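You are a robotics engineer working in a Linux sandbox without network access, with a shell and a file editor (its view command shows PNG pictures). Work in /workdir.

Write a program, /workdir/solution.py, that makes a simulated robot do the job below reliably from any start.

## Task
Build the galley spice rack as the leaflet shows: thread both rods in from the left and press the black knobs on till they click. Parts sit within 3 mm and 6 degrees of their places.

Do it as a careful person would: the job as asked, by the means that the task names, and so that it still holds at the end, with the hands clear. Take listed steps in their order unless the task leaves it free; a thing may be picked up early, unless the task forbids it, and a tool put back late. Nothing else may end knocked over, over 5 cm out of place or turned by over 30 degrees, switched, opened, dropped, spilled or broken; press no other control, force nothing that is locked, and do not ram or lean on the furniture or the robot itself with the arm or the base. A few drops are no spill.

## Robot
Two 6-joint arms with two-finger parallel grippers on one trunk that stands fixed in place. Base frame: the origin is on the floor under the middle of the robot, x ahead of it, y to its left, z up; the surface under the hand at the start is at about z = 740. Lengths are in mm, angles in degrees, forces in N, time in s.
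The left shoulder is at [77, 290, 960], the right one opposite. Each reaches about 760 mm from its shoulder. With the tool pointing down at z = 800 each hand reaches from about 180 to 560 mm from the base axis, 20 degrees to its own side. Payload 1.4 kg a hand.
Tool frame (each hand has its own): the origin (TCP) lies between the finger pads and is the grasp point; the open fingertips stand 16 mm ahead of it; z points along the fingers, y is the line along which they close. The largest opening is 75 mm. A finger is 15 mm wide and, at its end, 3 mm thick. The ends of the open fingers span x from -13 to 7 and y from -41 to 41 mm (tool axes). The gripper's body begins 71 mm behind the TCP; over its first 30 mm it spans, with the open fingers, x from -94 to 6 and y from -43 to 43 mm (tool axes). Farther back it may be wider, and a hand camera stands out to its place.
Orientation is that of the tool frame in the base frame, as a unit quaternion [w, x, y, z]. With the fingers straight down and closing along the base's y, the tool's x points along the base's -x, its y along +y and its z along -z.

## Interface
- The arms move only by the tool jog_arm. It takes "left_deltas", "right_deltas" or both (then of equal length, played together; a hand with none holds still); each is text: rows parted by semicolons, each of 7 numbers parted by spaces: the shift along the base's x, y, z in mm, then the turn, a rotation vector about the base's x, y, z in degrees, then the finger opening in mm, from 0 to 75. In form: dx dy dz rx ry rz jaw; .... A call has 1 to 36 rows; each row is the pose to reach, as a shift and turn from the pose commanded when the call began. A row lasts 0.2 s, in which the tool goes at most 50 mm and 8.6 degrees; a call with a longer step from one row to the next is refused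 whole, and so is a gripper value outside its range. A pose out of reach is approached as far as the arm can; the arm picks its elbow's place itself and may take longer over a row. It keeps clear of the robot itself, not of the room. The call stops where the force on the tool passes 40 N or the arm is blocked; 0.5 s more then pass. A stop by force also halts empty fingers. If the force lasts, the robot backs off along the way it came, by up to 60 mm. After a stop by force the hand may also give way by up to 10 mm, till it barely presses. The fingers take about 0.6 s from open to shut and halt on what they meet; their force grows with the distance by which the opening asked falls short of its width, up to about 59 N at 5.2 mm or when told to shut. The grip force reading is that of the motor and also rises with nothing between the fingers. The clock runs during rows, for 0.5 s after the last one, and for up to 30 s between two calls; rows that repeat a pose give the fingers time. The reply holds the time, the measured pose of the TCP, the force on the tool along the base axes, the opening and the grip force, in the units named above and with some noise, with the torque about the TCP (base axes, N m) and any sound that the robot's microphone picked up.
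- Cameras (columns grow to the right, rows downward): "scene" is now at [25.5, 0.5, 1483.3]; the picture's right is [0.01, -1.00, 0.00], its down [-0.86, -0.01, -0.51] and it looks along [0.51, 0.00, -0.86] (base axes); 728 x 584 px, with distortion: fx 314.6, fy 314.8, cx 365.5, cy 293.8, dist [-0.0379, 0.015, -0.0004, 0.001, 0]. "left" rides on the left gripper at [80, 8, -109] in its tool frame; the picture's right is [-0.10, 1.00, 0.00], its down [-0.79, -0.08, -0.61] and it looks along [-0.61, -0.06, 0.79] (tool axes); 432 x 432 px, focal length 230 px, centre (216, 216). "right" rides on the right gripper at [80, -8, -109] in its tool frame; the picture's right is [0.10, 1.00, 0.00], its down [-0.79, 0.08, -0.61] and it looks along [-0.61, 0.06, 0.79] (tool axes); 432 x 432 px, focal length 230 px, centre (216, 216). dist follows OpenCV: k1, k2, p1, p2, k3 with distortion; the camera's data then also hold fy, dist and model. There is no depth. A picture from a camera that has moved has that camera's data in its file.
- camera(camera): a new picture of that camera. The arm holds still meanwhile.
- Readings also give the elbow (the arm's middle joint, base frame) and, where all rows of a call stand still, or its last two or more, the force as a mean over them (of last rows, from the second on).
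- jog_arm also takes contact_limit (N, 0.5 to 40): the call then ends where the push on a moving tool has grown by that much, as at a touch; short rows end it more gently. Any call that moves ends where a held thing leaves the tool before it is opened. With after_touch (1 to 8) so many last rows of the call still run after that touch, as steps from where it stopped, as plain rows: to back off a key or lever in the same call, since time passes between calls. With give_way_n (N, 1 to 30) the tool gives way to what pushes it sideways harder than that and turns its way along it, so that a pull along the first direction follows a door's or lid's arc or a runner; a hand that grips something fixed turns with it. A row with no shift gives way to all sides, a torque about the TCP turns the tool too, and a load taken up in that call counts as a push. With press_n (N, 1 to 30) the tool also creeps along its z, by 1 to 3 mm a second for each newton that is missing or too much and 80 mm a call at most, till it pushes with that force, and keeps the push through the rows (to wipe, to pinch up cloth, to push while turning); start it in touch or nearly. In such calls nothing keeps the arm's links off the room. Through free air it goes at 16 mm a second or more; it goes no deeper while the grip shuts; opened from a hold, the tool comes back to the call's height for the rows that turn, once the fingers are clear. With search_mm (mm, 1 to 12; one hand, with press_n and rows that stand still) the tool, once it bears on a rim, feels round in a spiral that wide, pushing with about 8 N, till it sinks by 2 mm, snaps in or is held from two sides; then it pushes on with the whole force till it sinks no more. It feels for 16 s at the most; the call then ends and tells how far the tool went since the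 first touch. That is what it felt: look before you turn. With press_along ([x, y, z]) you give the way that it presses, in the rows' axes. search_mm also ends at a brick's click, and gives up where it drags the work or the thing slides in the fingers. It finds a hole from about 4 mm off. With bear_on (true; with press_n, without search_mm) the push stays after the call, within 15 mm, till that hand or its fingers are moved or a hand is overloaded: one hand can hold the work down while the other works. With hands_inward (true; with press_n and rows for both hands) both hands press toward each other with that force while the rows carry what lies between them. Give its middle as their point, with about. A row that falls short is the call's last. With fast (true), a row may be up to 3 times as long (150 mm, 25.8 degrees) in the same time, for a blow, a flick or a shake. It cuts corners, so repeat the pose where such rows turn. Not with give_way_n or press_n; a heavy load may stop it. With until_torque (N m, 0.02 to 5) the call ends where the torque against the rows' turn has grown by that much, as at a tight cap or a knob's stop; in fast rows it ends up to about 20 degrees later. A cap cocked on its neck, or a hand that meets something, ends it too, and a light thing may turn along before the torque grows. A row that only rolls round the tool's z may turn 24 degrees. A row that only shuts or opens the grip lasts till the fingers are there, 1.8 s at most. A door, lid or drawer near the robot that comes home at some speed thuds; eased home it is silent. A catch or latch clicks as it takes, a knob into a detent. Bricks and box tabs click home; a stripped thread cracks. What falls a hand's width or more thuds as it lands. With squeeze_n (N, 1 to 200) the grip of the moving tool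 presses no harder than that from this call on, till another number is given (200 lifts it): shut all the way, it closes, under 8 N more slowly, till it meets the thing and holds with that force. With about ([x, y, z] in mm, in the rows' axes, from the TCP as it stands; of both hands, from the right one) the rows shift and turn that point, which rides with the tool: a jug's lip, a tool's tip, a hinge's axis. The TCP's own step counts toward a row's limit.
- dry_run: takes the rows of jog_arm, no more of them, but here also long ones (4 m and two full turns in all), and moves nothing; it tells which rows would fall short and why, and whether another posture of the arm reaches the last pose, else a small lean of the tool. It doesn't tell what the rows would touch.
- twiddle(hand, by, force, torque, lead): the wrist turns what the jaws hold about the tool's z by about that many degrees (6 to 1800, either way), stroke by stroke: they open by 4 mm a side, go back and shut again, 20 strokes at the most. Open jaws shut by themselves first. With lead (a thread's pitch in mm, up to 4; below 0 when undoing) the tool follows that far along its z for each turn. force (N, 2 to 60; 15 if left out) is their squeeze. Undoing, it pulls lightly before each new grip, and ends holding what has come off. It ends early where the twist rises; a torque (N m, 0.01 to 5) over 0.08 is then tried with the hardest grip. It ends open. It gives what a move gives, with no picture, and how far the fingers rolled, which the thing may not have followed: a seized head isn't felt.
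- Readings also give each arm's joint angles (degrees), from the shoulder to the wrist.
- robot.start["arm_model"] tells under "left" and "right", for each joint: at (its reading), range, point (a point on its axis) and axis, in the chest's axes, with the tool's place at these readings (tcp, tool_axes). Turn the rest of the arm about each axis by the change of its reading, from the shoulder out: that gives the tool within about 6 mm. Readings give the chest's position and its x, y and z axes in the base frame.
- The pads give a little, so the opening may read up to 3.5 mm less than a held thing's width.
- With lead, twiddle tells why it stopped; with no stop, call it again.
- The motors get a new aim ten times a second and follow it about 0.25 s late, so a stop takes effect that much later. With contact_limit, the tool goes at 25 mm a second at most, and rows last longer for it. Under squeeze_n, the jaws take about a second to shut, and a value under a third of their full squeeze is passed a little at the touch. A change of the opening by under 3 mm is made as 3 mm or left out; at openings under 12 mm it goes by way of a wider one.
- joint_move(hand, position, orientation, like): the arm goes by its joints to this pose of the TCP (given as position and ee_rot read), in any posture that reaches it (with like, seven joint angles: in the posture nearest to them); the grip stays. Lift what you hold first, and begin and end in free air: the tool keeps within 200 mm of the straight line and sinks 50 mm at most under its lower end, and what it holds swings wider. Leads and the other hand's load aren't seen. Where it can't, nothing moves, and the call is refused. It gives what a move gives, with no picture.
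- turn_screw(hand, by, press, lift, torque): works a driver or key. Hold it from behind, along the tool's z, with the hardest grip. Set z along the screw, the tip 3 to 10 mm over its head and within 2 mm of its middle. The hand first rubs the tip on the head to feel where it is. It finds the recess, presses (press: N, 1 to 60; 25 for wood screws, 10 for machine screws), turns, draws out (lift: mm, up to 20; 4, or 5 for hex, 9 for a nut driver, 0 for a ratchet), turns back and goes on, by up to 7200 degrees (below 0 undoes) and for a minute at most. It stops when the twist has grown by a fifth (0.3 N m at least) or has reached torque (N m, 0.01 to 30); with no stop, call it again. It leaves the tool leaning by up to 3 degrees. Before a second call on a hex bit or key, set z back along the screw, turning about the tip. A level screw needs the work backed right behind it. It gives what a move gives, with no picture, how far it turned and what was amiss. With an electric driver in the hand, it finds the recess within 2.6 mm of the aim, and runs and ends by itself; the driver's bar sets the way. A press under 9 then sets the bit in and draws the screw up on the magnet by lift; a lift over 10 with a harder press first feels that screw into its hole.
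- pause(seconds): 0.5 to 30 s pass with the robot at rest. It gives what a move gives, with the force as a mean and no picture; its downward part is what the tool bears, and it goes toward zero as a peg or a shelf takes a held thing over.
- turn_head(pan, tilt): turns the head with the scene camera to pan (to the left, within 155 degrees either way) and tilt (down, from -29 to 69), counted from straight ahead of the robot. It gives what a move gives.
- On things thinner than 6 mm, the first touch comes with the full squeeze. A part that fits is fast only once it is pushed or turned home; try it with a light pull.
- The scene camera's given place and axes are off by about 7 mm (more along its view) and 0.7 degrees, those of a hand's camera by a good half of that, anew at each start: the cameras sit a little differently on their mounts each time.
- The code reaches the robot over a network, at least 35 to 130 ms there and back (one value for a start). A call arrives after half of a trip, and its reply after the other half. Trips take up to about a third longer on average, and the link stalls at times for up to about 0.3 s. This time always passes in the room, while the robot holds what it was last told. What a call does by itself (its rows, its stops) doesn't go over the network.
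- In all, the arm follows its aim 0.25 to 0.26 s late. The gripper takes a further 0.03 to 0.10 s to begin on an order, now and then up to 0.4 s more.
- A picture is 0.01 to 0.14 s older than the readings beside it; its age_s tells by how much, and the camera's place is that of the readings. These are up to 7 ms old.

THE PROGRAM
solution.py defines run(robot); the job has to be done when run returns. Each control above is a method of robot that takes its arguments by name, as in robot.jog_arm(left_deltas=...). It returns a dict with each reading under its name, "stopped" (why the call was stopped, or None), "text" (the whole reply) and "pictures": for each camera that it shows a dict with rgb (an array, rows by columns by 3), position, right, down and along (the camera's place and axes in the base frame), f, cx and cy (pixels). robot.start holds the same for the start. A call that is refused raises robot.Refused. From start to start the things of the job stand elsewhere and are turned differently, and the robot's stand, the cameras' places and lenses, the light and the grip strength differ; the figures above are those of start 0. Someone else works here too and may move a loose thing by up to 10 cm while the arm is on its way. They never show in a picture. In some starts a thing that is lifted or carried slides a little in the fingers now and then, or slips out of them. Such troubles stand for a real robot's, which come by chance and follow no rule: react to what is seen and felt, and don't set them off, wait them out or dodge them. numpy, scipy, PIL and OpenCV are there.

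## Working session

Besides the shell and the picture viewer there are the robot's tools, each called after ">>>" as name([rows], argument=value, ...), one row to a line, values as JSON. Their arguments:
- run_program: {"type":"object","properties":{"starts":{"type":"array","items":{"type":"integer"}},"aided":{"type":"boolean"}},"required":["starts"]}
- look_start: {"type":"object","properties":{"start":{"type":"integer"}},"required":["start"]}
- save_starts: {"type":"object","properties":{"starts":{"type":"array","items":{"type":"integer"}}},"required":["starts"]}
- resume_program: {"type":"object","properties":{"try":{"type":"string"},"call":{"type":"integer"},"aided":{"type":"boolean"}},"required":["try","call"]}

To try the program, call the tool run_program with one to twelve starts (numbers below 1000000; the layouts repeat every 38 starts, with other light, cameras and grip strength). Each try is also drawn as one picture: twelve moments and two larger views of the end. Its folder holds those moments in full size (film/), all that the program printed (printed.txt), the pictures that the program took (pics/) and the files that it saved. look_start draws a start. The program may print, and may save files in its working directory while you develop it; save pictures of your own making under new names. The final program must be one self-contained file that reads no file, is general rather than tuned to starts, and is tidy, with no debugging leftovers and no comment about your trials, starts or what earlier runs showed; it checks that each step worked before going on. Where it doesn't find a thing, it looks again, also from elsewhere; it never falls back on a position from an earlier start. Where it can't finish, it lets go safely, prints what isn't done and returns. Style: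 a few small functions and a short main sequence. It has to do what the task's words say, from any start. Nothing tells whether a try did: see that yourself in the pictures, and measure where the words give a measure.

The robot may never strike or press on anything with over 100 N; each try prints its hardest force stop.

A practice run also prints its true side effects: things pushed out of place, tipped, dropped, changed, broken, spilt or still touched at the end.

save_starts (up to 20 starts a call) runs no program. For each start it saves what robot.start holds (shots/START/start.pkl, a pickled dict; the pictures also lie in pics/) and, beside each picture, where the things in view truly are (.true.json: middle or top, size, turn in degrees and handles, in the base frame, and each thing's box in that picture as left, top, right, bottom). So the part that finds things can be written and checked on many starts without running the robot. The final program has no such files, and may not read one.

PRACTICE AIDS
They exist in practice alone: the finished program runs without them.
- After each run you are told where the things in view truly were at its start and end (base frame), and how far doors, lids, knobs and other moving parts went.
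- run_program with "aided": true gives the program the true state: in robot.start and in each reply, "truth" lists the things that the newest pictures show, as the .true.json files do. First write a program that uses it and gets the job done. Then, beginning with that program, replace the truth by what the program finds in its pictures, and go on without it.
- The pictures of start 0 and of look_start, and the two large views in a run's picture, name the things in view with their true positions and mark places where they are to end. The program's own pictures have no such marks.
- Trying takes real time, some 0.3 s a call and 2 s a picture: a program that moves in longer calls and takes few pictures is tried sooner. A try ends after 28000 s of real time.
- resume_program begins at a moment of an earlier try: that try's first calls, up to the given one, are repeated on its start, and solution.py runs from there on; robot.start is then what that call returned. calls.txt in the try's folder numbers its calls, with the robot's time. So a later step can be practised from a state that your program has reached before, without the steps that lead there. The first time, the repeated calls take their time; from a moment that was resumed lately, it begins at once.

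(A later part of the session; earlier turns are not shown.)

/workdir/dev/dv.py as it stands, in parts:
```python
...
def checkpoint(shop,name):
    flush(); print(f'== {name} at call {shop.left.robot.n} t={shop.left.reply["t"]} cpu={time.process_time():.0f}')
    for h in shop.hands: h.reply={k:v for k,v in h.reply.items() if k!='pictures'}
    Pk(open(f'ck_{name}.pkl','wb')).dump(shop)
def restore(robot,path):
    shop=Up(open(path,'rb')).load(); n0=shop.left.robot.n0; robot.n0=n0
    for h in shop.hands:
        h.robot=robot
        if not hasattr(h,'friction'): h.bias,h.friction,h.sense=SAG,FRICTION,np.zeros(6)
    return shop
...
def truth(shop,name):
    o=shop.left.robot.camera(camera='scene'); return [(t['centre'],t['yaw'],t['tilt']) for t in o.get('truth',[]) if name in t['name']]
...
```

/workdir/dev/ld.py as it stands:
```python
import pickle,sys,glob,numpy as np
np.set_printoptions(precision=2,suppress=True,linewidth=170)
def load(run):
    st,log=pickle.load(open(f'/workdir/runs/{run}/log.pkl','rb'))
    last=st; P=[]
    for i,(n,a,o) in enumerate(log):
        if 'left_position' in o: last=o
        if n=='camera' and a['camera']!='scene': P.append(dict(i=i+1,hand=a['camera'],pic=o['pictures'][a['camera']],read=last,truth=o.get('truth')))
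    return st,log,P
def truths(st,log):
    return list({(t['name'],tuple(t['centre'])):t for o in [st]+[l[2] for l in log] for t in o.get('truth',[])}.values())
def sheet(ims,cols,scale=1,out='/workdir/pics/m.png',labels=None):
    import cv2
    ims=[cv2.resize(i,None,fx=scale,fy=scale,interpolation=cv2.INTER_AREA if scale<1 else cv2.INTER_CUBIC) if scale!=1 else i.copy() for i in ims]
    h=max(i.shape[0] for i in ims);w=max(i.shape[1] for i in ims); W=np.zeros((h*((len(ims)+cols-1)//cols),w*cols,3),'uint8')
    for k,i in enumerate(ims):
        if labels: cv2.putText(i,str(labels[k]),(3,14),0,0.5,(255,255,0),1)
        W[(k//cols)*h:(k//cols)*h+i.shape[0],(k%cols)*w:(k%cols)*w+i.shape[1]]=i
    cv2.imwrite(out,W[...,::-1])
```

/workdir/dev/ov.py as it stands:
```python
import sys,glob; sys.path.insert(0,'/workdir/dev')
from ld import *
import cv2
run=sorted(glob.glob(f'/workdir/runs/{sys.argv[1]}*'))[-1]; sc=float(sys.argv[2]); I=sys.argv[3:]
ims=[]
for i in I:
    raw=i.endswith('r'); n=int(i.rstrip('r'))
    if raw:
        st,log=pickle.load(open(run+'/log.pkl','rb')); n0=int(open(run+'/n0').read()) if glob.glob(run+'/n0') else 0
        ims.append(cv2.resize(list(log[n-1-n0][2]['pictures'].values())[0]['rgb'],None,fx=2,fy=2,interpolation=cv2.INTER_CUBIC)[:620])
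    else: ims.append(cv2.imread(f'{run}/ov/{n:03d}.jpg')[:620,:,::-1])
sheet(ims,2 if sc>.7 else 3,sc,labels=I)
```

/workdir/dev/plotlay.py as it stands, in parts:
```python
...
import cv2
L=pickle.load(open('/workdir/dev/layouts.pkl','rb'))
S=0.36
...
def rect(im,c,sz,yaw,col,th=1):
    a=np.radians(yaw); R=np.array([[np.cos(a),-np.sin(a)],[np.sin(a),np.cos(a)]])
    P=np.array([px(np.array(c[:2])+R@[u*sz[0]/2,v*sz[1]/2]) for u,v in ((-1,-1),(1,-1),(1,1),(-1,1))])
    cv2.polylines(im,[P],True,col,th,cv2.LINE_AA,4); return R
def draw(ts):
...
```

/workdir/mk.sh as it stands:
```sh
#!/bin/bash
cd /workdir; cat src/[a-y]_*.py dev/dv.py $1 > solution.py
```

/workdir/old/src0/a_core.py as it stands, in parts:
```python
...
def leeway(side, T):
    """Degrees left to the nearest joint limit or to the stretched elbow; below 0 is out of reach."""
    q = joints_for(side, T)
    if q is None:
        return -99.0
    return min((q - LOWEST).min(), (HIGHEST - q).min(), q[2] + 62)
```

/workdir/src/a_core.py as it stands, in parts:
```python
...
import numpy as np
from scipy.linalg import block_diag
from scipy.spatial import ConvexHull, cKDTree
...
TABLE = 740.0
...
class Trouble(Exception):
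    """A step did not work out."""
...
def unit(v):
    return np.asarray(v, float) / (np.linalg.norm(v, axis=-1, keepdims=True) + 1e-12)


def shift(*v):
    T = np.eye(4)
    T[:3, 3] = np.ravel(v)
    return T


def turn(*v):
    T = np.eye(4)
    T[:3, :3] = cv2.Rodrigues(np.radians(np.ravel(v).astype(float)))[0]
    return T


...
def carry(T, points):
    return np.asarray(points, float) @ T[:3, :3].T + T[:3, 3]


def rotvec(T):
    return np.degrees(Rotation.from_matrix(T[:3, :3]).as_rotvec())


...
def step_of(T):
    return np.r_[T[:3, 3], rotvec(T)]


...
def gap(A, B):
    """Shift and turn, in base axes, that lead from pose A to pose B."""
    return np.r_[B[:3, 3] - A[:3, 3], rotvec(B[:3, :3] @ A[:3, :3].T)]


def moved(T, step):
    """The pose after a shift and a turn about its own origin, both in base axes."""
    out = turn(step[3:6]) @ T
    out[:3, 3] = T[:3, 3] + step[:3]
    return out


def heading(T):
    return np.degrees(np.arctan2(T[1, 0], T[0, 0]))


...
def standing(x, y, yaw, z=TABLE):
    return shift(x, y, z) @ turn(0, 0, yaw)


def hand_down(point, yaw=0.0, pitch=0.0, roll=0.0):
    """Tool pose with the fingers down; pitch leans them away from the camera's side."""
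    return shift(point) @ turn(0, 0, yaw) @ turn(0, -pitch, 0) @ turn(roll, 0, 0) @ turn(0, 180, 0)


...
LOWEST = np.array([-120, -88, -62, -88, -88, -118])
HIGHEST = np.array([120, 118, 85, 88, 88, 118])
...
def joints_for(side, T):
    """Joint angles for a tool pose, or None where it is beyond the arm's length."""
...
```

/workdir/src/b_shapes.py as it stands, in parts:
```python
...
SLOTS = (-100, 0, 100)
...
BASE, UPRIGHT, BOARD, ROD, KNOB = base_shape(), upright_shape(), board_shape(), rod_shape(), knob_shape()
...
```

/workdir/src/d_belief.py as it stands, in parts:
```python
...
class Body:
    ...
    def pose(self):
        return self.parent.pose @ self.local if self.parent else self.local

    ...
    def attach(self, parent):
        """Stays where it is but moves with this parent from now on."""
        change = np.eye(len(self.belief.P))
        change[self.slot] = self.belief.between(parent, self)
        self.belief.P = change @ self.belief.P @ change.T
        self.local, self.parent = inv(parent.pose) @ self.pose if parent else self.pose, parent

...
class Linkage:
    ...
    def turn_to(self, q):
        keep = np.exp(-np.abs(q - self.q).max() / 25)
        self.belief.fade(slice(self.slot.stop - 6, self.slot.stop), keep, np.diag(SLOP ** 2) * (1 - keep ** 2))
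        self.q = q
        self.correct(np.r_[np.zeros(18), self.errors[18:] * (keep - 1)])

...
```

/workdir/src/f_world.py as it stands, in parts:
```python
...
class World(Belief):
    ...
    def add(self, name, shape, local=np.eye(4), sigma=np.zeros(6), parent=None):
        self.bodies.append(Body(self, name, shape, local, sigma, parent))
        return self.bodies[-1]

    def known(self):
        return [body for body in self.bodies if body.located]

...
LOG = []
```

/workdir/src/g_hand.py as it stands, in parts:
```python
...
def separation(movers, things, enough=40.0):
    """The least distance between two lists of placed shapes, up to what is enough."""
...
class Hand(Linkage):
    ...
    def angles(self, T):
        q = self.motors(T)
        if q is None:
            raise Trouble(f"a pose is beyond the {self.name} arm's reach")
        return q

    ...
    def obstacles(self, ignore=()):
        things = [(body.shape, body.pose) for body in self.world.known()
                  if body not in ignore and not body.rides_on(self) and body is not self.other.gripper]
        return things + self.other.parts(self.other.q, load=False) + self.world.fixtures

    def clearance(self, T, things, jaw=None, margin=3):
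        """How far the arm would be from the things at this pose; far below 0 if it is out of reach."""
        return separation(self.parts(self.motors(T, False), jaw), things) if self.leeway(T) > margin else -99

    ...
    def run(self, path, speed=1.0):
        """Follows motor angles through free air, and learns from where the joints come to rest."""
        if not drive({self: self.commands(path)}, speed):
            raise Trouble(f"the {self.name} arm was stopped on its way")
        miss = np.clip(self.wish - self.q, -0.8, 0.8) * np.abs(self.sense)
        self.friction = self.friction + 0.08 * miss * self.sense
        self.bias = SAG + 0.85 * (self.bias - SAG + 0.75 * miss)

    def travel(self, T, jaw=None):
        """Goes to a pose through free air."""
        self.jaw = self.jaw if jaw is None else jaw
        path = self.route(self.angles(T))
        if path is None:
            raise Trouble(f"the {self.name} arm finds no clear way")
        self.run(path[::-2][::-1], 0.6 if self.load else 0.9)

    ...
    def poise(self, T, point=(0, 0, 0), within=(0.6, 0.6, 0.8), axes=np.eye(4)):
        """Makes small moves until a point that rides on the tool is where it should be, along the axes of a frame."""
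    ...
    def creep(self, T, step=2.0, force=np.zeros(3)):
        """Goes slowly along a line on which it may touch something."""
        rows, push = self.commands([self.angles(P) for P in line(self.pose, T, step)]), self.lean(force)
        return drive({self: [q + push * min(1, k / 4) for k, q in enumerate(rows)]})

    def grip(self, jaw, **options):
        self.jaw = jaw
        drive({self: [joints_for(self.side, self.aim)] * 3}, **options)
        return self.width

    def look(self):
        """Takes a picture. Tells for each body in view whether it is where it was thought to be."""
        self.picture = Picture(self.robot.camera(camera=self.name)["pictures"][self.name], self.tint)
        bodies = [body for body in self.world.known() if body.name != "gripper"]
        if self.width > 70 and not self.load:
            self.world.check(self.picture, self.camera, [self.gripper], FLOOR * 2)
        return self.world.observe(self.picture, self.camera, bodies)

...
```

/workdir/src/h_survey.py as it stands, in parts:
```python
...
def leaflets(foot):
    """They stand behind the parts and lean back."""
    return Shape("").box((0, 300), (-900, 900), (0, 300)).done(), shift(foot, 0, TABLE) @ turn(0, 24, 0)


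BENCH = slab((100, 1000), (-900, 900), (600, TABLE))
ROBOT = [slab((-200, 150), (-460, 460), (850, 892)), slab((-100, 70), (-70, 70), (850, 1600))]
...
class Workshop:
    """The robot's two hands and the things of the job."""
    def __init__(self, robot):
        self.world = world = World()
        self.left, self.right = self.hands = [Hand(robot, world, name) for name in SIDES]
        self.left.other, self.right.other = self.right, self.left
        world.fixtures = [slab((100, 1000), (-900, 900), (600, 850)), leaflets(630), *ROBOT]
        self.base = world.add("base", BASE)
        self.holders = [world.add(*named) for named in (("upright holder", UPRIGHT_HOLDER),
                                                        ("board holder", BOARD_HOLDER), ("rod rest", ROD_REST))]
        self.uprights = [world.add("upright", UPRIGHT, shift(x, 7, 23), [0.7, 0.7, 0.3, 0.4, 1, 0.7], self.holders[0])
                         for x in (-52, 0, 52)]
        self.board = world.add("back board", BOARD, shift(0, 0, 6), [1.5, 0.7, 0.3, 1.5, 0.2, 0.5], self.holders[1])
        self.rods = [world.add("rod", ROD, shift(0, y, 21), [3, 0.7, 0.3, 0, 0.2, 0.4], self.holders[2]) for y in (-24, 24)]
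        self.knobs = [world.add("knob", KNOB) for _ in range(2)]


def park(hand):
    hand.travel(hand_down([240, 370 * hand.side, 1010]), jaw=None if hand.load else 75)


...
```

View /workdir/pics/m.png

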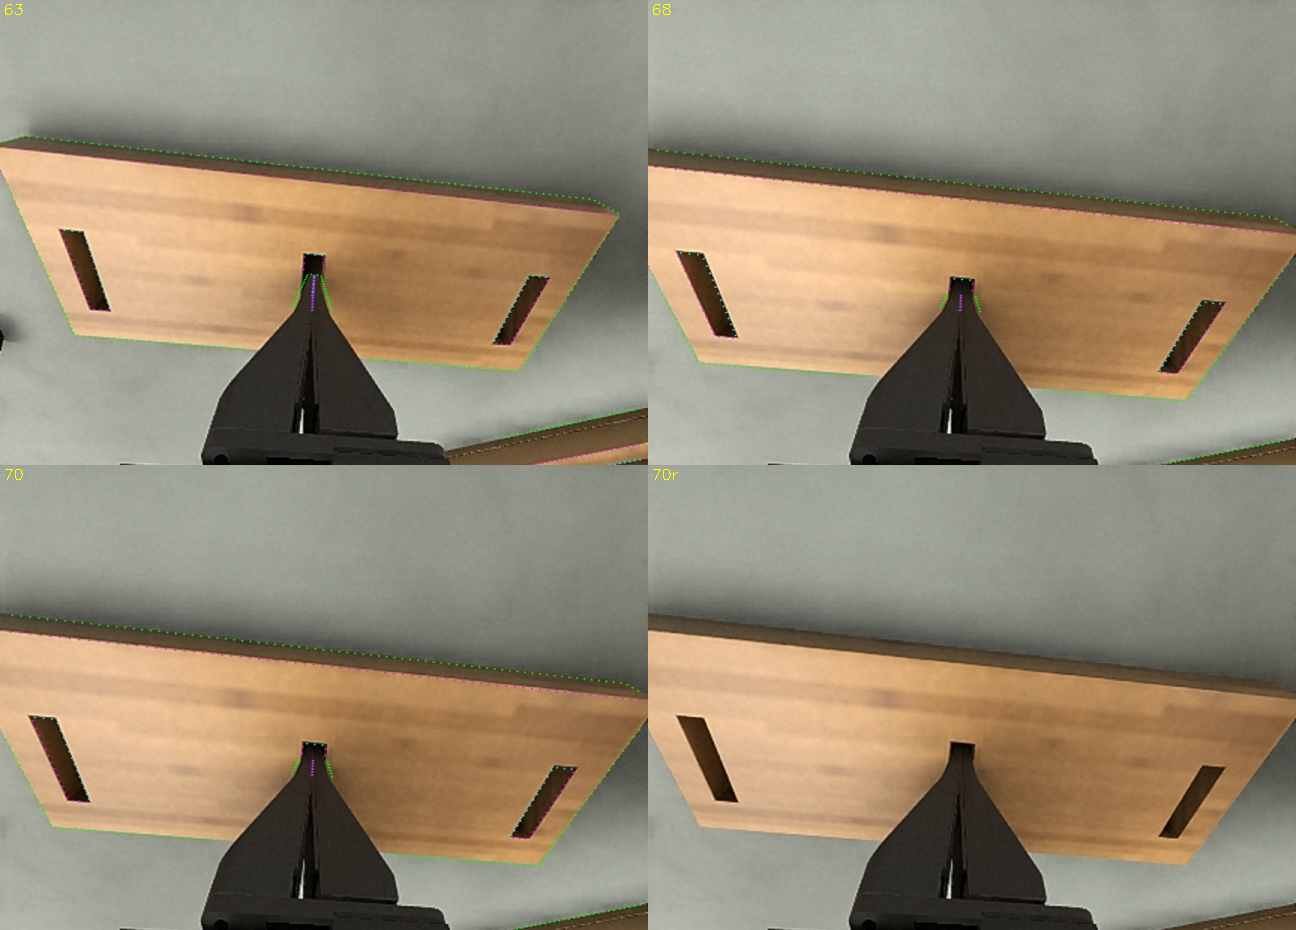

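```bash
cd /workdir; sed -n '1,3p;70,90p' runs/018_start0/calls.txt | cut -c1-150; cat > dev/e4.py <<'E'
def main(robot):
    def g(j,n=1,**k):
        o=robot.jog_arm(right_deltas=';'.join([f'0 0 0 0 0 0 {j}']*n),**k); print(j,k,o['t'],o['right_gripper_width'],o['right_grip_force'],o['text'].split('\n')[0][:200])
    g(0,squeeze_n=30); g(0,squeeze_n=200); g(8); g(0); g(5); g(0); g(3); g(0);g(0,3)
E
./mk.sh dev/e4.py
```

```text
1 4.0 s jog_arm
2 7.6 s jog_arm
3 12.1 s jog_arm
70 206.1 s camera
71 212.4 s jog_arm
72 212.4 s camera
73 212.5 s camera
74 223.0 s pause
75 223.1 s camera
76 226.7 s jog_arm
77 226.7 s camera
78 231.9 s jog_arm
79 237.9 s jog_arm
80 242.4 s jog_arm
81 242.5 s camera
```

>>> resume_program(try="018_start0", call=78, aided=true)

```text
start 0: the program ran to its end; ended at 273 s after 9 calls; force stops 0; side effects: sr base is still touched; picture: runs/019_start0/film.png
truly, at the start (base frame, mm): spice rack base middle [385.0, 5.0, 749.0], turned 62.0 degrees; rack upright middle [469.0, 289.0, 797.0], turned -104.0 degrees; rack upright middle [457.0, 239.0, 797.0], turned -104.0 degrees; rack upright middle [444.0, 188.0, 797.0], turned -104.0 degrees; rack back board middle [598.0, 96.0, 788.0], turned -89.0 degrees; guard rail rod middle [559.0, -191.0, 761.0], turned -72.0 degrees; guard rail rod middle [605.0, -177.0, 761.0], turned -72.0 degrees; rail end knob middle [353.0, -186.0, 750.0], turned 58.0 degrees; rail end knob middle [393.0, -256.0, 750.0], turned 80.0 degrees; upright holder middle [450.0, 241.0, 751.0], turned -104.0 degrees; rail rest middle [581.0, -182.0, 751.0], turned -72.0 degrees; back board holder middle [598.0, 96.0, 752.0], turned -89.0 degrees; power outlet middle [515.0, 380.0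, 760.0], turned -90.0 degrees; battery gauge middle [430.0, 440.0, 759.0], turned -90.0 degrees; charging outlet middle [515.0, 450.0, 760.0], turned -90.0 degrees; dimmer knob middle [590.0, 380.0, 750.0], turned -90.0 degrees
truly, at the end (base frame, mm): spice rack base middle [387.0, 5.0, 749.0], turned 102.0 degrees; rack upright middle [469.0, 289.0, 797.0], turned -104.0 degrees; rack upright middle [457.0, 239.0, 797.0], turned -104.0 degrees; rack upright middle [444.0, 188.0, 797.0], turned -104.0 degrees; rack back board middle [598.0, 96.0, 788.0], turned -89.0 degrees; guard rail rod middle [559.0, -191.0, 761.0], turned -72.0 degrees; guard rail rod middle [605.0, -177.0, 761.0], turned -72.0 degrees; rail end knob middle [353.0, -186.0, 750.0], turned 58.0 degrees; back board holder middle [598.0, 96.0, 752.0], turned -89.0 degrees; upright holder middle [450.0, 241.0, 751.0], turned -104.0 degrees; rail rest middle [581.0, -182.0, 751.0], turned -72.0 degrees; battery gauge middle [430.0, 440.0, 759.0], turned -90.0 degrees; power outlet middle [515.0, 380.0, 760.0], turned -90.0 degrees; charging outlet middle [515.0, 450.0, 760.0], turned -90.0 degrees; leaflet middle [780.0, 134.0, 873.0], turned -87.0 degrees; switch panel middle [470.0, 635.0, 765.0], turned -90.0 degrees
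0 {'squeeze_n': 30} 237.5 0.0 0.0 t: 237.5
0 {'squeeze_n': 200} 238.2 0.0 0.1 t: 238.2
8 {} 243.8 0.0 0.0 t: 243.8
0 {} 249.3 0.0 0.1 t: 249.3
5 {} 254.9 0.0 0.1 t: 254.9
0 {} 260.4 0.0 0.0 t: 260.4
3 {} 266.0 0.0 0.1 t: 266.0
0 {} 271.6 0.0 0.2 t: 271.6
0 {} 272.7 0.0 0.0 t: 272.7
```

```bash
cd /workdir; cat > dev/e4.py <<'E'
def main(robot):
    def g(j,z=0,n=1,**k):
        o=robot.jog_arm(right_deltas=';'.join([f'0 0 {z*(i+1)/n} 0 0 0 {j}' for i in range(n)]),**k); 
        print(j,k,o['t'],o['right_gripper_width'],o['right_grip_force'],o['right_position'],[(t['centre']) for t in robot.camera(camera='scene')['truth'] if 'base' in t['name']])
    g(0,squeeze_n=1); g(0,45,12); g(0,squeeze_n=200)
E
./mk.sh dev/e4.py
```

```text
(no output)
```

>>> resume_program(try="018_start0", call=78, aided=true)

```text
start 0: the program ran to its end; ended at 241 s after 6 calls; force stops 0; side effects: sr base is still touched; picture: runs/020_start0/film.png
truly, at the start (base frame, mm): spice rack base middle [385.0, 5.0, 749.0], turned 62.0 degrees; rack upright middle [469.0, 289.0, 797.0], turned -104.0 degrees; rack upright middle [457.0, 239.0, 797.0], turned -104.0 degrees; rack upright middle [444.0, 188.0, 797.0], turned -104.0 degrees; rack back board middle [598.0, 96.0, 788.0], turned -89.0 degrees; guard rail rod middle [559.0, -191.0, 761.0], turned -72.0 degrees; guard rail rod middle [605.0, -177.0, 761.0], turned -72.0 degrees; rail end knob middle [353.0, -186.0, 750.0], turned 58.0 degrees; rail end knob middle [393.0, -256.0, 750.0], turned 80.0 degrees; upright holder middle [450.0, 241.0, 751.0], turned -104.0 degrees; rail rest middle [581.0, -182.0, 751.0], turned -72.0 degrees; back board holder middle [598.0, 96.0, 752.0], turned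 -89.0 degrees; power outlet middle [515.0, 380.0, 760.0], turned -90.0 degrees; battery gauge middle [430.0, 440.0, 759.0], turned -90.0 degrees; charging outlet middle [515.0, 450.0, 760.0], turned -90.0 degrees; dimmer knob middle [590.0, 380.0, 750.0], turned -90.0 degrees
truly, at the end (base frame, mm): spice rack base middle [377.0, -4.0, 758.0], turned 102.0 degrees; rack upright middle [469.0, 289.0, 797.0], turned -104.0 degrees; rack upright middle [457.0, 239.0, 797.0], turned -104.0 degrees; rack upright middle [444.0, 188.0, 797.0], turned -104.0 degrees; rack back board middle [598.0, 96.0, 788.0], turned -89.0 degrees; guard rail rod middle [559.0, -191.0, 761.0], turned -72.0 degrees; guard rail rod middle [605.0, -177.0, 761.0], turned -72.0 degrees; rail end knob middle [353.0, -186.0, 750.0], turned 58.0 degrees; back board holder middle [598.0, 96.0, 752.0], turned -89.0 degrees; upright holder middle [450.0, 241.0, 751.0], turned -104.0 degrees; rail rest middle [581.0, -182.0, 751.0], turned -72.0 degrees; battery gauge middle [430.0, 440.0, 759.0], turned -90.0 degrees; power outlet middle [515.0, 380.0, 760.0], turned -90.0 degrees; charging outlet middle [515.0, 450.0, 760.0], turned -90.0 degrees; leaflet middle [780.0, 134.0, 873.0], turned -87.0 degrees; switch panel middle [470.0, 635.0, 765.0], turned -90.0 degrees
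0 {'squeeze_n': 1} 237.5 0.0 0.0 [385.4, 5.9, 760.8] [[388.0, 5.0, 750.0]]
0 {} 240.5 0.0 0.1 [374.9, -3.1, 770.6] [[377.0, -4.0, 758.0]]
0 {'squeeze_n': 200} 241.3 0.0 0.1 [374.7, -3.1, 770.8] [[377.0, -4.0, 758.0]]
```

```bash
cd /workdir
cat > /tmp/a.py <<'E'
exec(open('/workdir/src/a_core.py').read())
np.set_printoptions(precision=0,suppress=True,linewidth=190)
def lee(s,T):
    q=joints_for(s,T); return -99 if q is None else min((q-LOWEST).min(),(HIGHEST-q).min())
for x,y,yaw in ((270,0,-90),(290,0,-90),(290,50,-90),(270,-60,-90),(290,-60,-105),(270,-100,-90),(320,50,-90)):
    B=standing(x,y,yaw); print(x,y,yaw)
    for sx in (-100,0,100):
        print('  up',sx,[ (f,p,[round(lee(1,B@hand_down([sx,-6,z],f,p))) for z in (90,130)]) for f in (90,-90) for p in (0,15)])
    print('  rod',[ (f,p,[round(lee(1,B@hand_down([sx,-28,46],f,p))) for sx in (-330,-120)]) for f in (0,180) for p in (0,30,45)])
    print('  knob',[ (f,p,[round(lee(-1,B@hand_down([sx,-28,46],f,p))) for sx in (150,115)]) for f in (0,180) for p in (0,35,60,85)])
    print('  board',[ (s,f,p,[round(lee(s,B@hand_down([-50*s,28,z],f,p))) for z in (90,140)]) for s in (1,-1) for f in (0,180) for p in (0,25)])
E
python3 /tmp/a.py
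```

```text
270 0 -90
  up -100 [(90, 0, [45, 36]), (90, 15, [46, 48]), (-90, 0, [-11, -11]), (-90, 15, [-19, -19])]
  up 0 [(90, 0, [38, 30]), (90, 15, [50, 41]), (-90, 0, [0, 0]), (-90, 15, [-7, -7])]
  up 100 [(90, 0, [25, 17]), (90, 15, [37, 29]), (-90, 0, [6, 6]), (-90, 15, [0, 0])]
  rod [(0, 0, [21, 46]), (0, 30, [3, 25]), (0, 45, [-14, 17]), (180, 0, [24, -9]), (180, 30, [22, -27]), (180, 45, [4, -36])]
  knob [(0, 0, [-2, -10]), (0, 35, [-27, -31]), (0, 60, [-44, -45]), (0, 85, [-59, -59]), (180, 0, [40, 47]), (180, 35, [20, 23]), (180, 60, [14, 12]), (180, 85, [-9, -8])]
  board [(1, 0, 0, [39, 29]), (1, 0, 25, [53, 53]), (1, 180, 0, [-13, -13]), (1, 180, 25, [-24, -24]), (-1, 0, 0, [-13, -13]), (-1, 0, 25, [-24, -24]), (-1, 180, 0, [39, 29]), (-1, 180, 25, [53, 53])]
290 0 -90
  up -100 [(90, 0, [44, 35]), (90, 15, [49, 48]), (-90, 0, [-14, -14]), (-90, 15, [-21, -21])]
  up 0 [(90, 0, [36, 29]), (90, 15, [49, 41]), (-90, 0, [-3, -3]), (-90, 15, [-10, -10])]
  up 100 [(90, 0, [22, 14]), (90, 15, [36, 28]), (-90, 0, [4, 4]), (-90, 15, [-2, -2])]
  rod [(0, 0, [25, 49]), (0, 30, [5, 29]), (0, 45, [-11, 22]), (180, 0, [28, -6]), (180, 30, [23, -24]), (180, 45, [6, -34])]
  knob [(0, 0, [0, -7]), (0, 35, [-24, -28]), (0, 60, [-42, -44]), (0, 85, [-59, -59]), (180, 0, [44, 50]), (180, 35, [24, 27]), (180, 60, [19, 17]), (180, 85, [-6, 4])]
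  board [(1, 0, 0, [38, 28]), (1, 0, 25, [57, 51]), (1, 180, 0, [-11, -11]), (1, 180, 25, [-22, -22]), (-1, 0, 0, [-11, -11]), (-1, 0, 25, [-22, -22]), (-1, 180, 0, [38, 28]), (-1, 180, 25, [57, 51])]
290 50 -90
  up -100 [(90, 0, [46, 37]), (90, 15, [42, 47]), (-90, 0, [-22, -22]), (-90, 15, [-29, -29])]
  up 0 [(90, 0, [41, 33]), (90, 15, [54, 45]), (-90, 0, [-8, -8]), (-90, 15, [-15, -15])]
  up 100 [(90, 0, [30, 23]), (90, 15, [43, 35]), (-90, 0, [1, 1]), (-90, 15, [-6, -6])]
  rod [(0, 0, [18, 40]), (0, 30, [-8, 25]), (0, 45, [-21, 21]), (180, 0, [33, 5]), (180, 30, [24, -17]), (180, 45, [25, -29])]
  knob [(0, 0, [-10, -15]), (0, 35, [-29, -33]), (0, 60, [-45, -46]), (0, 85, [-59, -59]), (180, 0, [53, 52]), (180, 35, [28, 33]), (180, 60, [17, 18]), (180, 85, [-14, -26])]
  board [(1, 0, 0, [42, 31]), (1, 0, 25, [50, 50]), (1, 180, 0, [-3, -3]), (1, 180, 25, [-17, -17]), (-1, 0, 0, [-17, -17]), (-1, 0, 25, [-27, -27]), (-1, 180, 0, [32, 23]), (-1, 180, 25, [61, 51])]
270 -60 -90
  up -100 [(90, 0, [41, 33]), (90, 15, [53, 45]), (-90, 0, [-4, -4]), (-90, 15, [-11, -11])]
  up 0 [(90, 0, [31, 24]), (90, 15, [43, 35]), (-90, 0, [4, 4]), (-90, 15, [-2, -2])]
  up 100 [(90, 0, [-5, -99]), (90, 15, [23, 15]), (-90, 0, [9, 9]), (-90, 15, [3, -9])]
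  rod [(0, 0, [24, 53]), (0, 30, [22, 33]), (0, 45, [4, 22]), (180, 0, [21, -19]), (180, 30, [3, -33]), (180, 45, [-14, -40])]
  knob [(0, 0, [14, 4]), (0, 35, [-17, -23]), (0, 60, [-39, -42]), (0, 85, [-58, -59]), (180, 0, [31, 36]), (180, 35, [19, 19]), (180, 60, [9, 18]), (180, 85, [-50, -39])]
  board [(1, 0, 0, [33, 23]), (1, 0, 25, [63, 52]), (1, 180, 0, [-20, -20]), (1, 180, 25, [-30, -30]), (-1, 0, 0, [-4, -4]), (-1, 0, 25, [-18, -18]), (-1, 180, 0, [44, 33]), (-1, 180, 25, [45, 50])]
290 -60 -105
  up -100 [(90, 0, [37, 29]), (90, 15, [55, 46]), (-90, 0, [-27, -27]), (-90, 15, [-32, -32])]
  up 0 [(90, 0, [28, 20]), (90, 15, [46, 38]), (-90, 0, [-15, -15]), (-90, 15, [-20, -20])]
  up 100 [(90, 0, [-99, -99]), (90, 15, [30, 22]), (-90, 0, [-6, -6]), (-90, 15, [-12, -12])]
  rod [(0, 0, [28, 50]), (0, 30, [9, 48]), (0, 45, [-4, 43]), (180, 0, [45, 5]), (180, 30, [27, -13]), (180, 45, [16, -23])]
  knob [(0, 0, [-8, -17]), (0, 35, [-34, -37]), (0, 60, [-48, -50]), (0, 85, [-60, -60]), (180, 0, [31, 38]), (180, 35, [9, 12]), (180, 60, [3, -1]), (180, 85, [-33, -26])]
  board [(1, 0, 0, [30, 20]), (1, 0, 25, [52, 42]), (1, 180, 0, [-1, -1]), (1, 180, 25, [-13, -13]), (-1, 0, 0, [-18, -18]), (-1, 0, 25, [-30, -30]), (-1, 180, 0, [43, 33]), (-1, 180, 25, [42, 49])]
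270 -100 -90
  up -100 [(90, 0, [38, 30]), (90, 15, [50, 41]), (-90, 0, [0, 0]), (-90, 15, [-7, -7])]
  up 0 [(90, 0, [25, 17]), (90, 15, [37, 29]), (-90, 0, [6, 6]), (-90, 15, [0, 0])]
  up 100 [(90, 0, [-99, -99]), (90, 15, [-99, -99]), (-90, 0, [-99, -99]), (-90, 15, [-99, -99])]
  rod [(0, 0, [28, 49]), (0, 30, [20, 40]), (0, 45, [21, 28]), (180, 0, [20, -24]), (180, 30, [-8, -36]), (180, 45, [-23, -43])]
  knob [(0, 0, [21, 15]), (0, 35, [-8, -16]), (0, 60, [-34, -38]), (0, 85, [-58, -58]), (180, 0, [26, 30]), (180, 35, [21, 19]), (180, 60, [-10, 6]), (180, 85, [-54, -50])]
  board [(1, 0, 0, [27, 17]), (1, 0, 25, [61, 51]), (1, 180, 0, [-24, -24]), (1, 180, 25, [-32, -32]), (-1, 0, 0, [4, 4]), (-1, 0, 25, [-12, -12]), (-1, 180, 0, [46, 35]), (-1, 180, 25, [41, 47])]
320 50 -90
  up -100 [(90, 0, [44, 35]), (90, 15, [47, 50]), (-90, 0, [-26, -26]), (-90, 15, [-32, -32])]
  up 0 [(90, 0, [38, 30]), (90, 15, [53, 44]), (-90, 0, [-12, -12]), (-90, 15, [-19, -19])]
  up 100 [(90, 0, [27, 19]), (90, 15, [42, 34]), (-90, 0, [-3, -3]), (-90, 15, [-9, -9])]
  rod [(0, 0, [19, 46]), (0, 30, [-4, 32]), (0, 45, [-17, 29]), (180, 0, [40, 8]), (180, 30, [31, -13]), (180, 45, [26, -25])]
  knob [(0, 0, [-6, -11]), (0, 35, [-26, -29]), (0, 60, [-42, -44]), (0, 85, [-59, -99]), (180, 0, [53, 50]), (180, 35, [35, 39]), (180, 60, [24, 25]), (180, 85, [0, -15])]
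  board [(1, 0, 0, [39, 29]), (1, 0, 25, [57, 47]), (1, 180, 0, [0, 0]), (1, 180, 25, [-13, -13]), (-1, 0, 0, [-14, -14]), (-1, 0, 25, [-24, -24]), (-1, 180, 0, [29, 20]), (-1, 180, 25, [58, 48])]
```

```bash
cd /workdir; sed -i 's/^from scipy.linalg import block_diag/from scipy.linalg import block_diag\nfrom scipy.ndimage import minimum_filter/' src/a_core.py
cat > src/i_base.py <<'E'


# ---------------------------------------------------------------- sliding the base to where both hands can work on it

GRID = np.arange(240, 661, 10), np.arange(-340, 261, 10), np.arange(-180, 180, 7.5)


def site_leeway(shop, site):
    """The joints' least leeway over the moves that the building will take, with the base at this place."""
    left, right = shop.hands
    takes = {hand: sorted(max(hand.leeway(u.pose @ hand_down([0, 0, 110], 90, pitch)) for pitch in (0, 15, 30))
                          for u in shop.uprights) for hand in shop.hands}
    needs = [left.leeway(site @ hand_down([x, -28, 50], 0, 10)) for x in (-335, -120)]
    needs += [right.leeway(site @ hand_down([150, -28, 46], 180, 35))]
    for k, x in enumerate(SLOTS):
        above = site @ hand_down([x, 0, 125], 90, 15)
        needs.append(max(left.leeway(above), min(right.leeway(above), takes[right][k])))
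    return min(needs)


def sliding_way(shop):
    """The best way over the bench, as rows of x, y and yaw, from where the base lies to a good site."""
    points = np.vstack([carry(body.pose, body.shape.probes)[:, :2] for body in shop.things() if body is not shop.base])
    points = np.unique(np.round(points / 6), axis=0) * 6
    x, y, yaw = np.meshgrid(*GRID, indexing="ij")
    room = np.zeros(x.shape)
    for k, angle in enumerate(GRID[2]):
        offsets = (points - np.stack([x[..., k], y[..., k]], -1)[:, :, None]) @ turn(0, 0, angle)[:2, :2]
        room[..., k] = (np.abs(offsets) - BASE.high[:2]).max(-1).min(-1)
    toll = 1 + (np.clip(35 - room, 0, None) / 8) ** 3 + np.clip(270 - x, 0, None) / 8
    cost = np.full(x.shape, np.inf)
    for cell in map(tuple, np.argwhere((x >= 260) & (x <= 350) & (y % 20 == 0) & (np.abs(yaw + 90) < 25) & (room > 5))):
        strain = np.clip(24 - site_leeway(shop, standing(x[cell], y[cell], yaw[cell])), 0, None)
        cost[cell] = 10 * toll[cell] + strain ** 2 + (abs(x[cell] - 280) + abs(y[cell]) / 2 + abs(yaw[cell] + 90)) * 0.5
    for _ in range(120):
        cost = np.minimum(cost, toll + minimum_filter(cost, 3, mode=("nearest", "nearest", "wrap")))
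    here = [*shop.base.pose[:2, 3], heading(shop.base.pose)]
    cell = tuple(np.abs(axis - value).argmin() for axis, value in zip(GRID, here))
    way, steps = [cell], sorted(itertools.product((-1, 0, 1), repeat=3), key=np.linalg.norm)
    while True:
        near = [(*np.clip(np.add(cell, step)[:2], 0, np.subtract(x.shape[:2], 1)), (cell[2] + step[2]) % x.shape[2]) for step in steps]
        best = min(near, key=lambda c: round(cost[c], 1))
        if not cost[best] + toll[cell] < cost[cell] + 0.2:
            break
        way.append(cell := best)
    way = np.array([here] + [(x[c], y[c], yaw[c]) for c in way[1:]])
    way[:, 2] = np.unwrap(way[:, 2], period=360)
    way[1:-1] = (way[:-2] + way[1:-1] + way[2:]) / 3
    return way


def place_base(shop):
    """The base is wider than the gripper opens, so the shut fingers go into one of its slots and slide it along."""
    base = shop.base
    blades = [hand_down([x, -6, 21], yaw, pitch) for x in (0, -100, 100) for yaw in (90, -90) for pitch in (0, 20)]
    for _ in range(6):
        poses = [standing(*row) for row in sliding_way(shop)]
        if len(poses) < 4:
            return

        def reach(hand, G):
            things = hand.obstacles([base])
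            if hand.clearance(shift(0, 0, 40) @ poses[0] @ G, things, 0) < 10:
                return 0
            return len(list(itertools.takewhile(lambda P: hand.clearance(P @ G, things, 0, 6) > 2, poses)))
        count, hand, G = max(((reach(hand, G), hand, G) for G in blades for hand in shop.hands), key=lambda c: c[0])
        LOG.append(('say', 'slide', len(poses), count, hand.name, G[:3, 3], show(poses[-1])))
        if count < 3:
            raise Trouble("the base can't be reached")
        if approach(hand, base, G, shift(0, 0, 17), 0) and hand.feel(base.pose @ G) < 5:
            base.attach(hand)
            hand.load = base
            hand.run([hand.angles(P @ G) for P in poses[1:count]], 0.25)
            hand.load = None
            base.attach(None)
            base.put(standing(*base.pose[:2, 3], heading(base.pose)), [3, 6, 0.1, 0.05, 0.05, 5])
        hand.creep(shift(0, 0, 45) @ hand.pose, 4)
        locate(hand, base)
        park(hand)
    raise Trouble("the base could not be brought into place")
E
python3 - <<'E'
s=open('src/h_survey.py').read()
s=s.replace('''        self.knobs = [world.add("knob", KNOB) for _ in range(2)]
''','''        self.knobs = [world.add("knob", KNOB) for _ in range(2)]

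    def things(self):
        return [body for body in self.world.known() if body.name != "gripper"]
''')
s+='''

def locate(hand, body):
    """Makes sure of a body's place, and searches for it if it is no longer there."""
    if not hand.look().get(body):
        raise Trouble(f"the {body.name} is gone")


def approach(hand, body, G, before, jaw):
    """Brings the tool to just before a pose G on a body, correcting by sight on the way."""
    far = moved(np.eye(4), step_of(before) * 2)
    hand.travel(far @ body.pose @ G, jaw)
    for offset in (far, before):
        if not hand.look().get(body):
            return False
        hand.poise(before @ body.pose @ G, within=(1.5, 1.5, 2) if offset is far else (0.7, 0.7, 1.5))
    return True
'''
open('src/h_survey.py','w').write(s)
s=open('src/g_hand.py').read()
s=s.replace('''    def grip(self, jaw''','''    def feel(self, T, force=np.zeros(3)):
        """Creeps toward a pose and tells how far short of it the tool stays."""
        way = unit(T[:3, 3] - self.pose[:3, 3])
        self.creep(T, force=force)
        LOG.append(('say', 'feel', gap(self.pose, T)))
        return (T[:3, 3] - self.pose[:3, 3]) @ way

    def grip(self, jaw''')
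open('src/g_hand.py','w').write(s)
E
cat > dev/e2.py <<'E'
def main(robot):
    shop=restore(robot,'/workdir/runs/011_start0/ck_survey.pkl')
    place_base(shop); checkpoint(shop,'base'); print(show(shop.base.pose),truth(shop,'base'))
E
./mk.sh dev/e2.py
cat > dev/fake.py <<'E'
# offline: a shop with the true layout and a perfect dummy robot
import sys,pickle,glob,time
src=''.join(open(f).read() for f in sorted(glob.glob('/workdir/src/[a-y]_*.py')))
exec(src); np.set_printoptions(precision=1,suppress=True,linewidth=170)
def show(T): return np.r_[T[:3,3],rotvec(T)]
LAY=pickle.load(open('/workdir/dev/layouts.pkl','rb'))
class R: start=pickle.load(open('/workdir/runs/015_start0/log.pkl','rb'))[0]
def fake(n):
    shop=Workshop(R); ts=LAY[n]; g=lambda k:[t for t in ts if k in t['name']]
    def put(b,c,yaw,z=TABLE): b.local=standing(c[0],c[1],yaw,z); b.found=True
    put(shop.base,g('base')[0]['centre'],g('base')[0]['yaw'])
    for h,k,off in zip(shop.holders,('rack upright','rack back','rod'),(7,0,0)):
        yaw=g(k)[0]['yaw']; c=np.mean([t['centre'] for t in g(k)],0)-turn(0,0,yaw)[:3,1]*off; put(h,c,yaw)
    for b,t in zip(shop.knobs,g('end knob')): put(b,t['centre'],t['yaw'],TABLE+9.5)
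    for h in shop.hands: h.turn_to(h.angles(hand_down([240,370*h.side,1010]))); h.wish=h.q
    far=max(carry(b.pose,b.shape.corners)[:,0].max() for b in shop.things())
    shop.world.fixtures=[BENCH,leaflets(far+10),*ROBOT]
    return shop
E
cat > /tmp/a.py <<'E'
exec(open('/workdir/dev/fake.py').read())
sys.path.insert(0,'/workdir/dev'); import plotlay as pl; from ld import sheet
ims=[]
for n in (2,4,9,15,16,17,19,21,23,26,32,35,36,37,7,0):
    shop=fake(n); t=time.time(); w=sliding_way(shop)
    th=[(b.shape,b.pose) for b in shop.things() if b is not shop.base]
    print(n,len(w),w[-1],round(site_leeway(shop,standing(*w[-1]))),[round(separation([(BASE,standing(*r))],th)) for r in w[::2]],round(time.time()-t,1))
    im=pl.draw(LAY[n])
    for r in w[::3]: pl.rect(im,r[:2],(236,88),r[2],(180,220,180))
    pl.rect(im,w[-1][:2],(236,88),w[-1][2],(0,140,0),2); ims.append(im)
sheet(ims,4)
E
python3 /tmp/a.py
```

```text
2 18 [280.   0. 270.] 22 [30, 31, 32, 40, 40, 37, 35, 40, 40] 9.5
4 25 [290. -60. 270.] 24 [18, 28, 27, 38, 33, 36, 40, 40, 40, 40, 40, 40, 34] 7.4
9 12 [280. -20. -90.] 21 [22, 38, 32, 31, 40, 40] 7.3
15 18 [ 260.  -100.   -82.5] 14 [14, 31, 30, 26, 26, 30, 37, 34, 28] 4.6
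16 13 [280.   0. -90.] 22 [28, 40, 40, 40, 37, 40, 40] 6.2
17 24 [280.   0. 270.] 22 [40, 40, 40, 40, 36, 29, 40, 36, 40, 40, 40, 40] 8.3
19 14 [270.   0. -90.] 20 [15, 24, 26, 34, 28, 35, 40] 5.4
21 23 [280.   0. -90.] 22 [27, 35, 34, 40, 40, 40, 40, 40, 40, 40, 40, 40] 8.7
23 14 [280.   0. -90.] 22 [37, 40, 38, 34, 40, 40, 40] 7.5
26 17 [290. -60. -90.] 24 [40, 40, 40, 40, 40, 40, 40, 40, 36] 7.0
32 18 [280.   0. -90.] 22 [40, 40, 40, 33, 35, 40, 40, 40, 40] 7.2
35 20 [ 280. -100.  270.] 23 [40, 40, 40, 33, 39, 38, 37, 40, 40, 40] 6.9
36 13 [280.   0. -90.] 22 [15, 32, 40, 32, 33, 29, 40] 8.3
37 12 [280.   0. -90.] 22 [19, 40, 31, 32, 35, 32] 7.5
7 16 [290. -20. 270.] 24 [34, 40, 40, 40, 40, 40, 40, 40] 8.2
0 21 [280.   0. -90.] 22 [40, 40, 40, 40, 40, 33, 40, 40, 36, 40, 40] 8.2
```

View /workdir/pics/m.png

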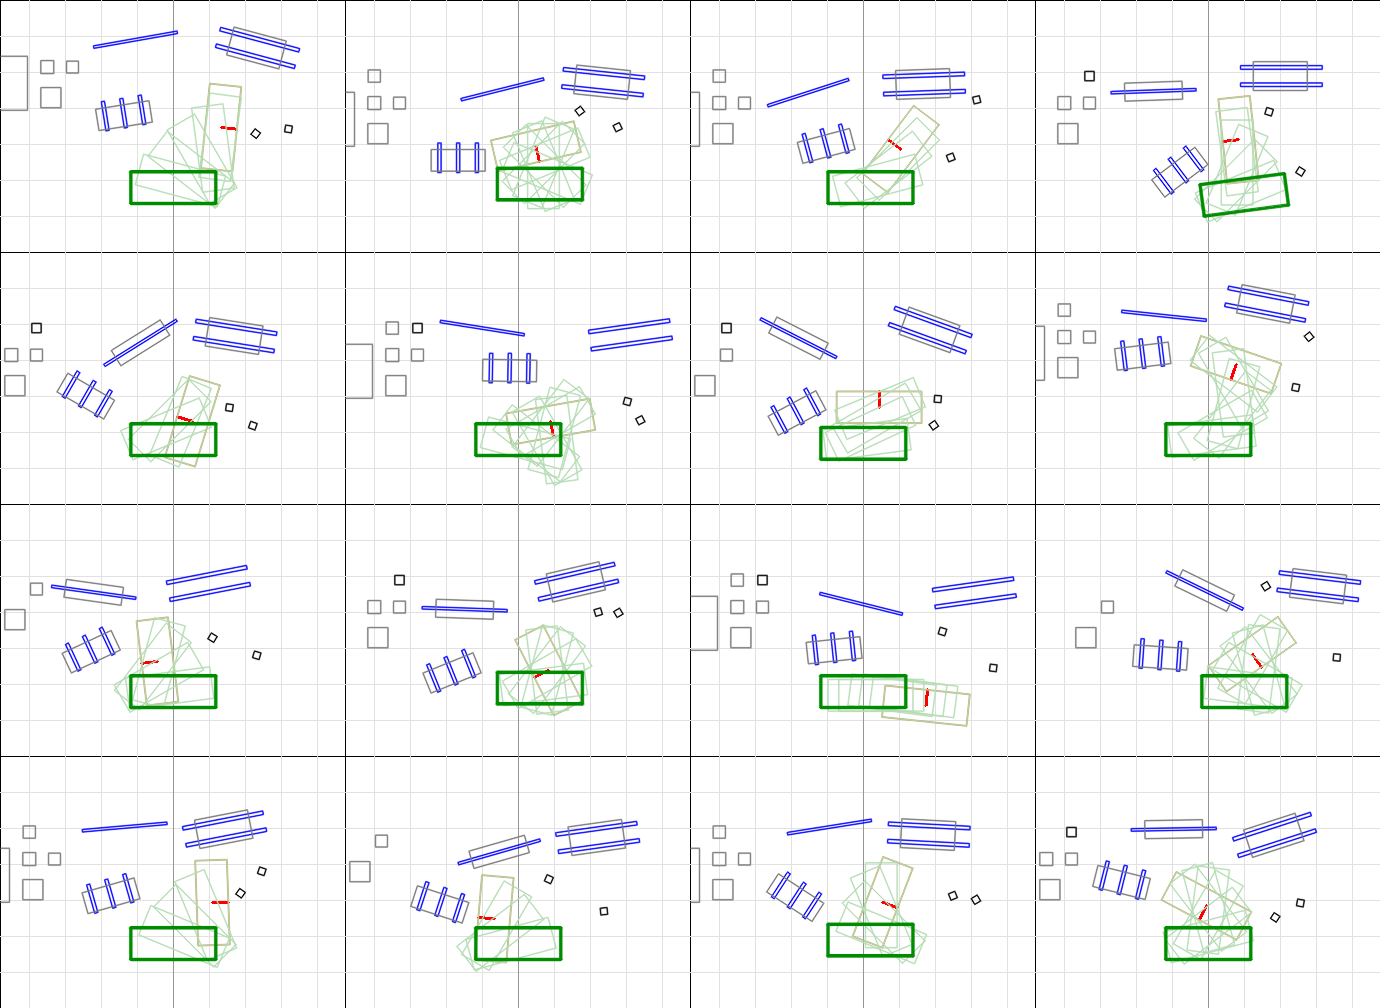

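```bash
cd /workdir; python3 - <<'E'
s=open('src/i_base.py').read()
s=s.replace('''def site_leeway(shop, site):
    """The joints' least leeway over the moves that the building will take, with the base at this place."""
    left, right = shop.hands
    takes = {hand: sorted(max(hand.leeway(u.pose @ hand_down([0, 0, 110], 90, pitch)) for pitch in (0, 15, 30))
                          for u in shop.uprights) for hand in shop.hands}
''','''def site_leeway(shop, site, takes):
    """The joints' least leeway over the moves that the building will take, with the base at this place."""
    left, right = shop.hands
''').replace('takes[right][k]','takes[k]').replace('''    cost = np.full(x.shape, np.inf)
''','''    cost = np.full(x.shape, np.inf)
    takes = sorted(max(shop.right.leeway(u.pose @ hand_down([0, 0, 110], 90, p)) for p in (0, 15, 30)) for u in shop.uprights)
''').replace('yaw[cell])), 0, None)','yaw[cell]), takes), 0, None)')
open('src/i_base.py','w').write(s)
E
./mk.sh dev/e2.py
```

```text
(no output)
```

>>> resume_program(try="011_start0", call=55, aided=true)

```text
start 0: the program ran to its end; ended at 228 s after 16 calls; force stops 0; side effects: none; picture: runs/021_start0/film.png
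truly, at the start (base frame, mm): spice rack base middle [385.0, 5.0, 749.0], turned 62.0 degrees; rack upright middle [469.0, 289.0, 797.0], turned -104.0 degrees; rack upright middle [457.0, 239.0, 797.0], turned -104.0 degrees; rack upright middle [444.0, 188.0, 797.0], turned -104.0 degrees; rack back board middle [598.0, 96.0, 788.0], turned -89.0 degrees; guard rail rod middle [559.0, -191.0, 761.0], turned -72.0 degrees; guard rail rod middle [605.0, -177.0, 761.0], turned -72.0 degrees; rail end knob middle [353.0, -186.0, 750.0], turned 58.0 degrees; rail end knob middle [393.0, -256.0, 750.0], turned 80.0 degrees; upright holder middle [450.0, 241.0, 751.0], turned -104.0 degrees; rail rest middle [581.0, -182.0, 751.0], turned -72.0 degrees; back board holder middle [598.0, 96.0, 752.0], turned -89.0 degrees; power outlet middle [515.0, 380.0, 760.0], turned -90.0 degrees; battery gauge middle [430.0, 440.0, 759.0], turned -90.0 degrees; charging outlet middle [515.0, 450.0, 760.0], turned -90.0 degrees; dimmer knob middle [590.0, 380.0, 750.0], turned -90.0 degrees
truly, at the end (base frame, mm): spice rack base middle [305.0, 17.0, 749.0], turned -56.0 degrees; rack upright middle [469.0, 289.0, 797.0], turned -104.0 degrees; rack upright middle [457.0, 239.0, 797.0], turned -104.0 degrees; rack upright middle [444.0, 188.0, 797.0], turned -104.0 degrees; rack back board middle [598.0, 96.0, 788.0], turned -89.0 degrees; guard rail rod middle [559.0, -191.0, 761.0], turned -72.0 degrees; guard rail rod middle [605.0, -177.0, 761.0], turned -72.0 degrees; rail end knob middle [353.0, -186.0, 750.0], turned 58.0 degrees; upright holder middle [450.0, 241.0, 751.0], turned -104.0 degrees; back board holder middle [598.0, 96.0, 752.0], turned -89.0 degrees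; battery gauge middle [430.0, 440.0, 759.0], turned -90.0 degrees; rail rest middle [581.0, -182.0, 751.0], turned -72.0 degrees; power outlet middle [515.0, 380.0, 760.0], turned -90.0 degrees; charging outlet middle [515.0, 450.0, 760.0], turned -90.0 degrees; switch panel middle [470.0, 635.0, 765.0], turned -90.0 degrees; dimmer knob middle [590.0, 380.0, 750.0], turned -90.0 degrees
[slide 21 20 right [ 0. -6. 21.] [280.   0. 740.   0.   0. -90.]]
  look 57 r base:0.75/359/1.1 upright h:0.82/48/0.9 upright:0.88/12/0.1
[poise 2 [-0.3 -0.5  0.2]]
  look 60 r base:0.77/346/1.9 upright h:0.34/17/0.4
[poise 5 [ 0.1  0.2 -0.2]] [feel [ 0.76  0.03 -0.1  -0.06 -0.04 -0.09]]
  look 71 r base:0.17/324/8.5 upright:0.83/87/1.9 upright:0.79/65/0.2 upright:0.76/56/0.1 upright h:0.86/57/0.4 rod rest:0.62/34/1.5 rod:0.79/20/0.3 rod:0.71/14/0.1
Traceback (most recent call last):
  File "solution.py", line 1294, in run
    try: main(robot)
         ~~~~^^^^^^^
  File "solution.py", line 1299, in main
    place_base(shop); checkpoint(shop,'base'); print(show(shop.base.pose),truth(shop,'base'))
    ~~~~~~~~~~^^^^^^
  File "solution.py", line 1224, in place_base
    locate(hand, base)
    ~~~~~~^^^^^^^^^^^^
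  File "solution.py", line 1136, in locate
    raise Trouble(f"the {body.name} is gone")
<run_path>.Trouble: the base is gone
```

```bash
cd /workdir; python3 - <<'E'
import pickle
st,log=pickle.load(open('runs/021_start0/log.pkl','rb'))
for i,(c,k,r) in enumerate(log):
    if c=='jog_arm' and i>9: print(i+56,r['t'],len(k['right_deltas'].split(';')),r['right_position'],r['right_joint angles'],r['right_wrist_force'],r['right_wrist_torque'])
E
python3 dev/ov.py 021 0.75 60 71
```

```text
66 206.6 13 [390.0, 3.6, 760.8] [47.4, 49.3, 0.0, 85.6, 45.4, 88.3, -105.1] [-0.2, -0.5, 2.5] [-0.15, -0.03, 0.08]
67 212.6 27 [388.2, 0.8, 766.6] [46.8, 54.9, 0.0, 73.2, 51.7, 88.6, -58.4] [-7.4, -7.3, 3.1] [0.02, 0.0, 0.2]
68 218.6 27 [360.3, 11.7, 771.8] [46.9, 54.1, 0.0, 73.2, 50.0, 90.0, -7.9] [8.8, 5.1, 1.1] [0.04, -0.04, 0.24]
69 224.5 27 [297.5, 15.8, 772.8] [48.8, 43.4, 0.0, 93.2, 39.9, 89.8, 40.7] [8.0, 4.3, 1.8] [-0.02, 0.01, 0.14]
70 228.3 16 [292.4, 10.1, 812.8] [48.9, 39.0, 0.0, 91.0, 48.2, 89.9, 40.7] [1.2, -0.9, -4.8] [0.04, -0.04, 0.07]
```

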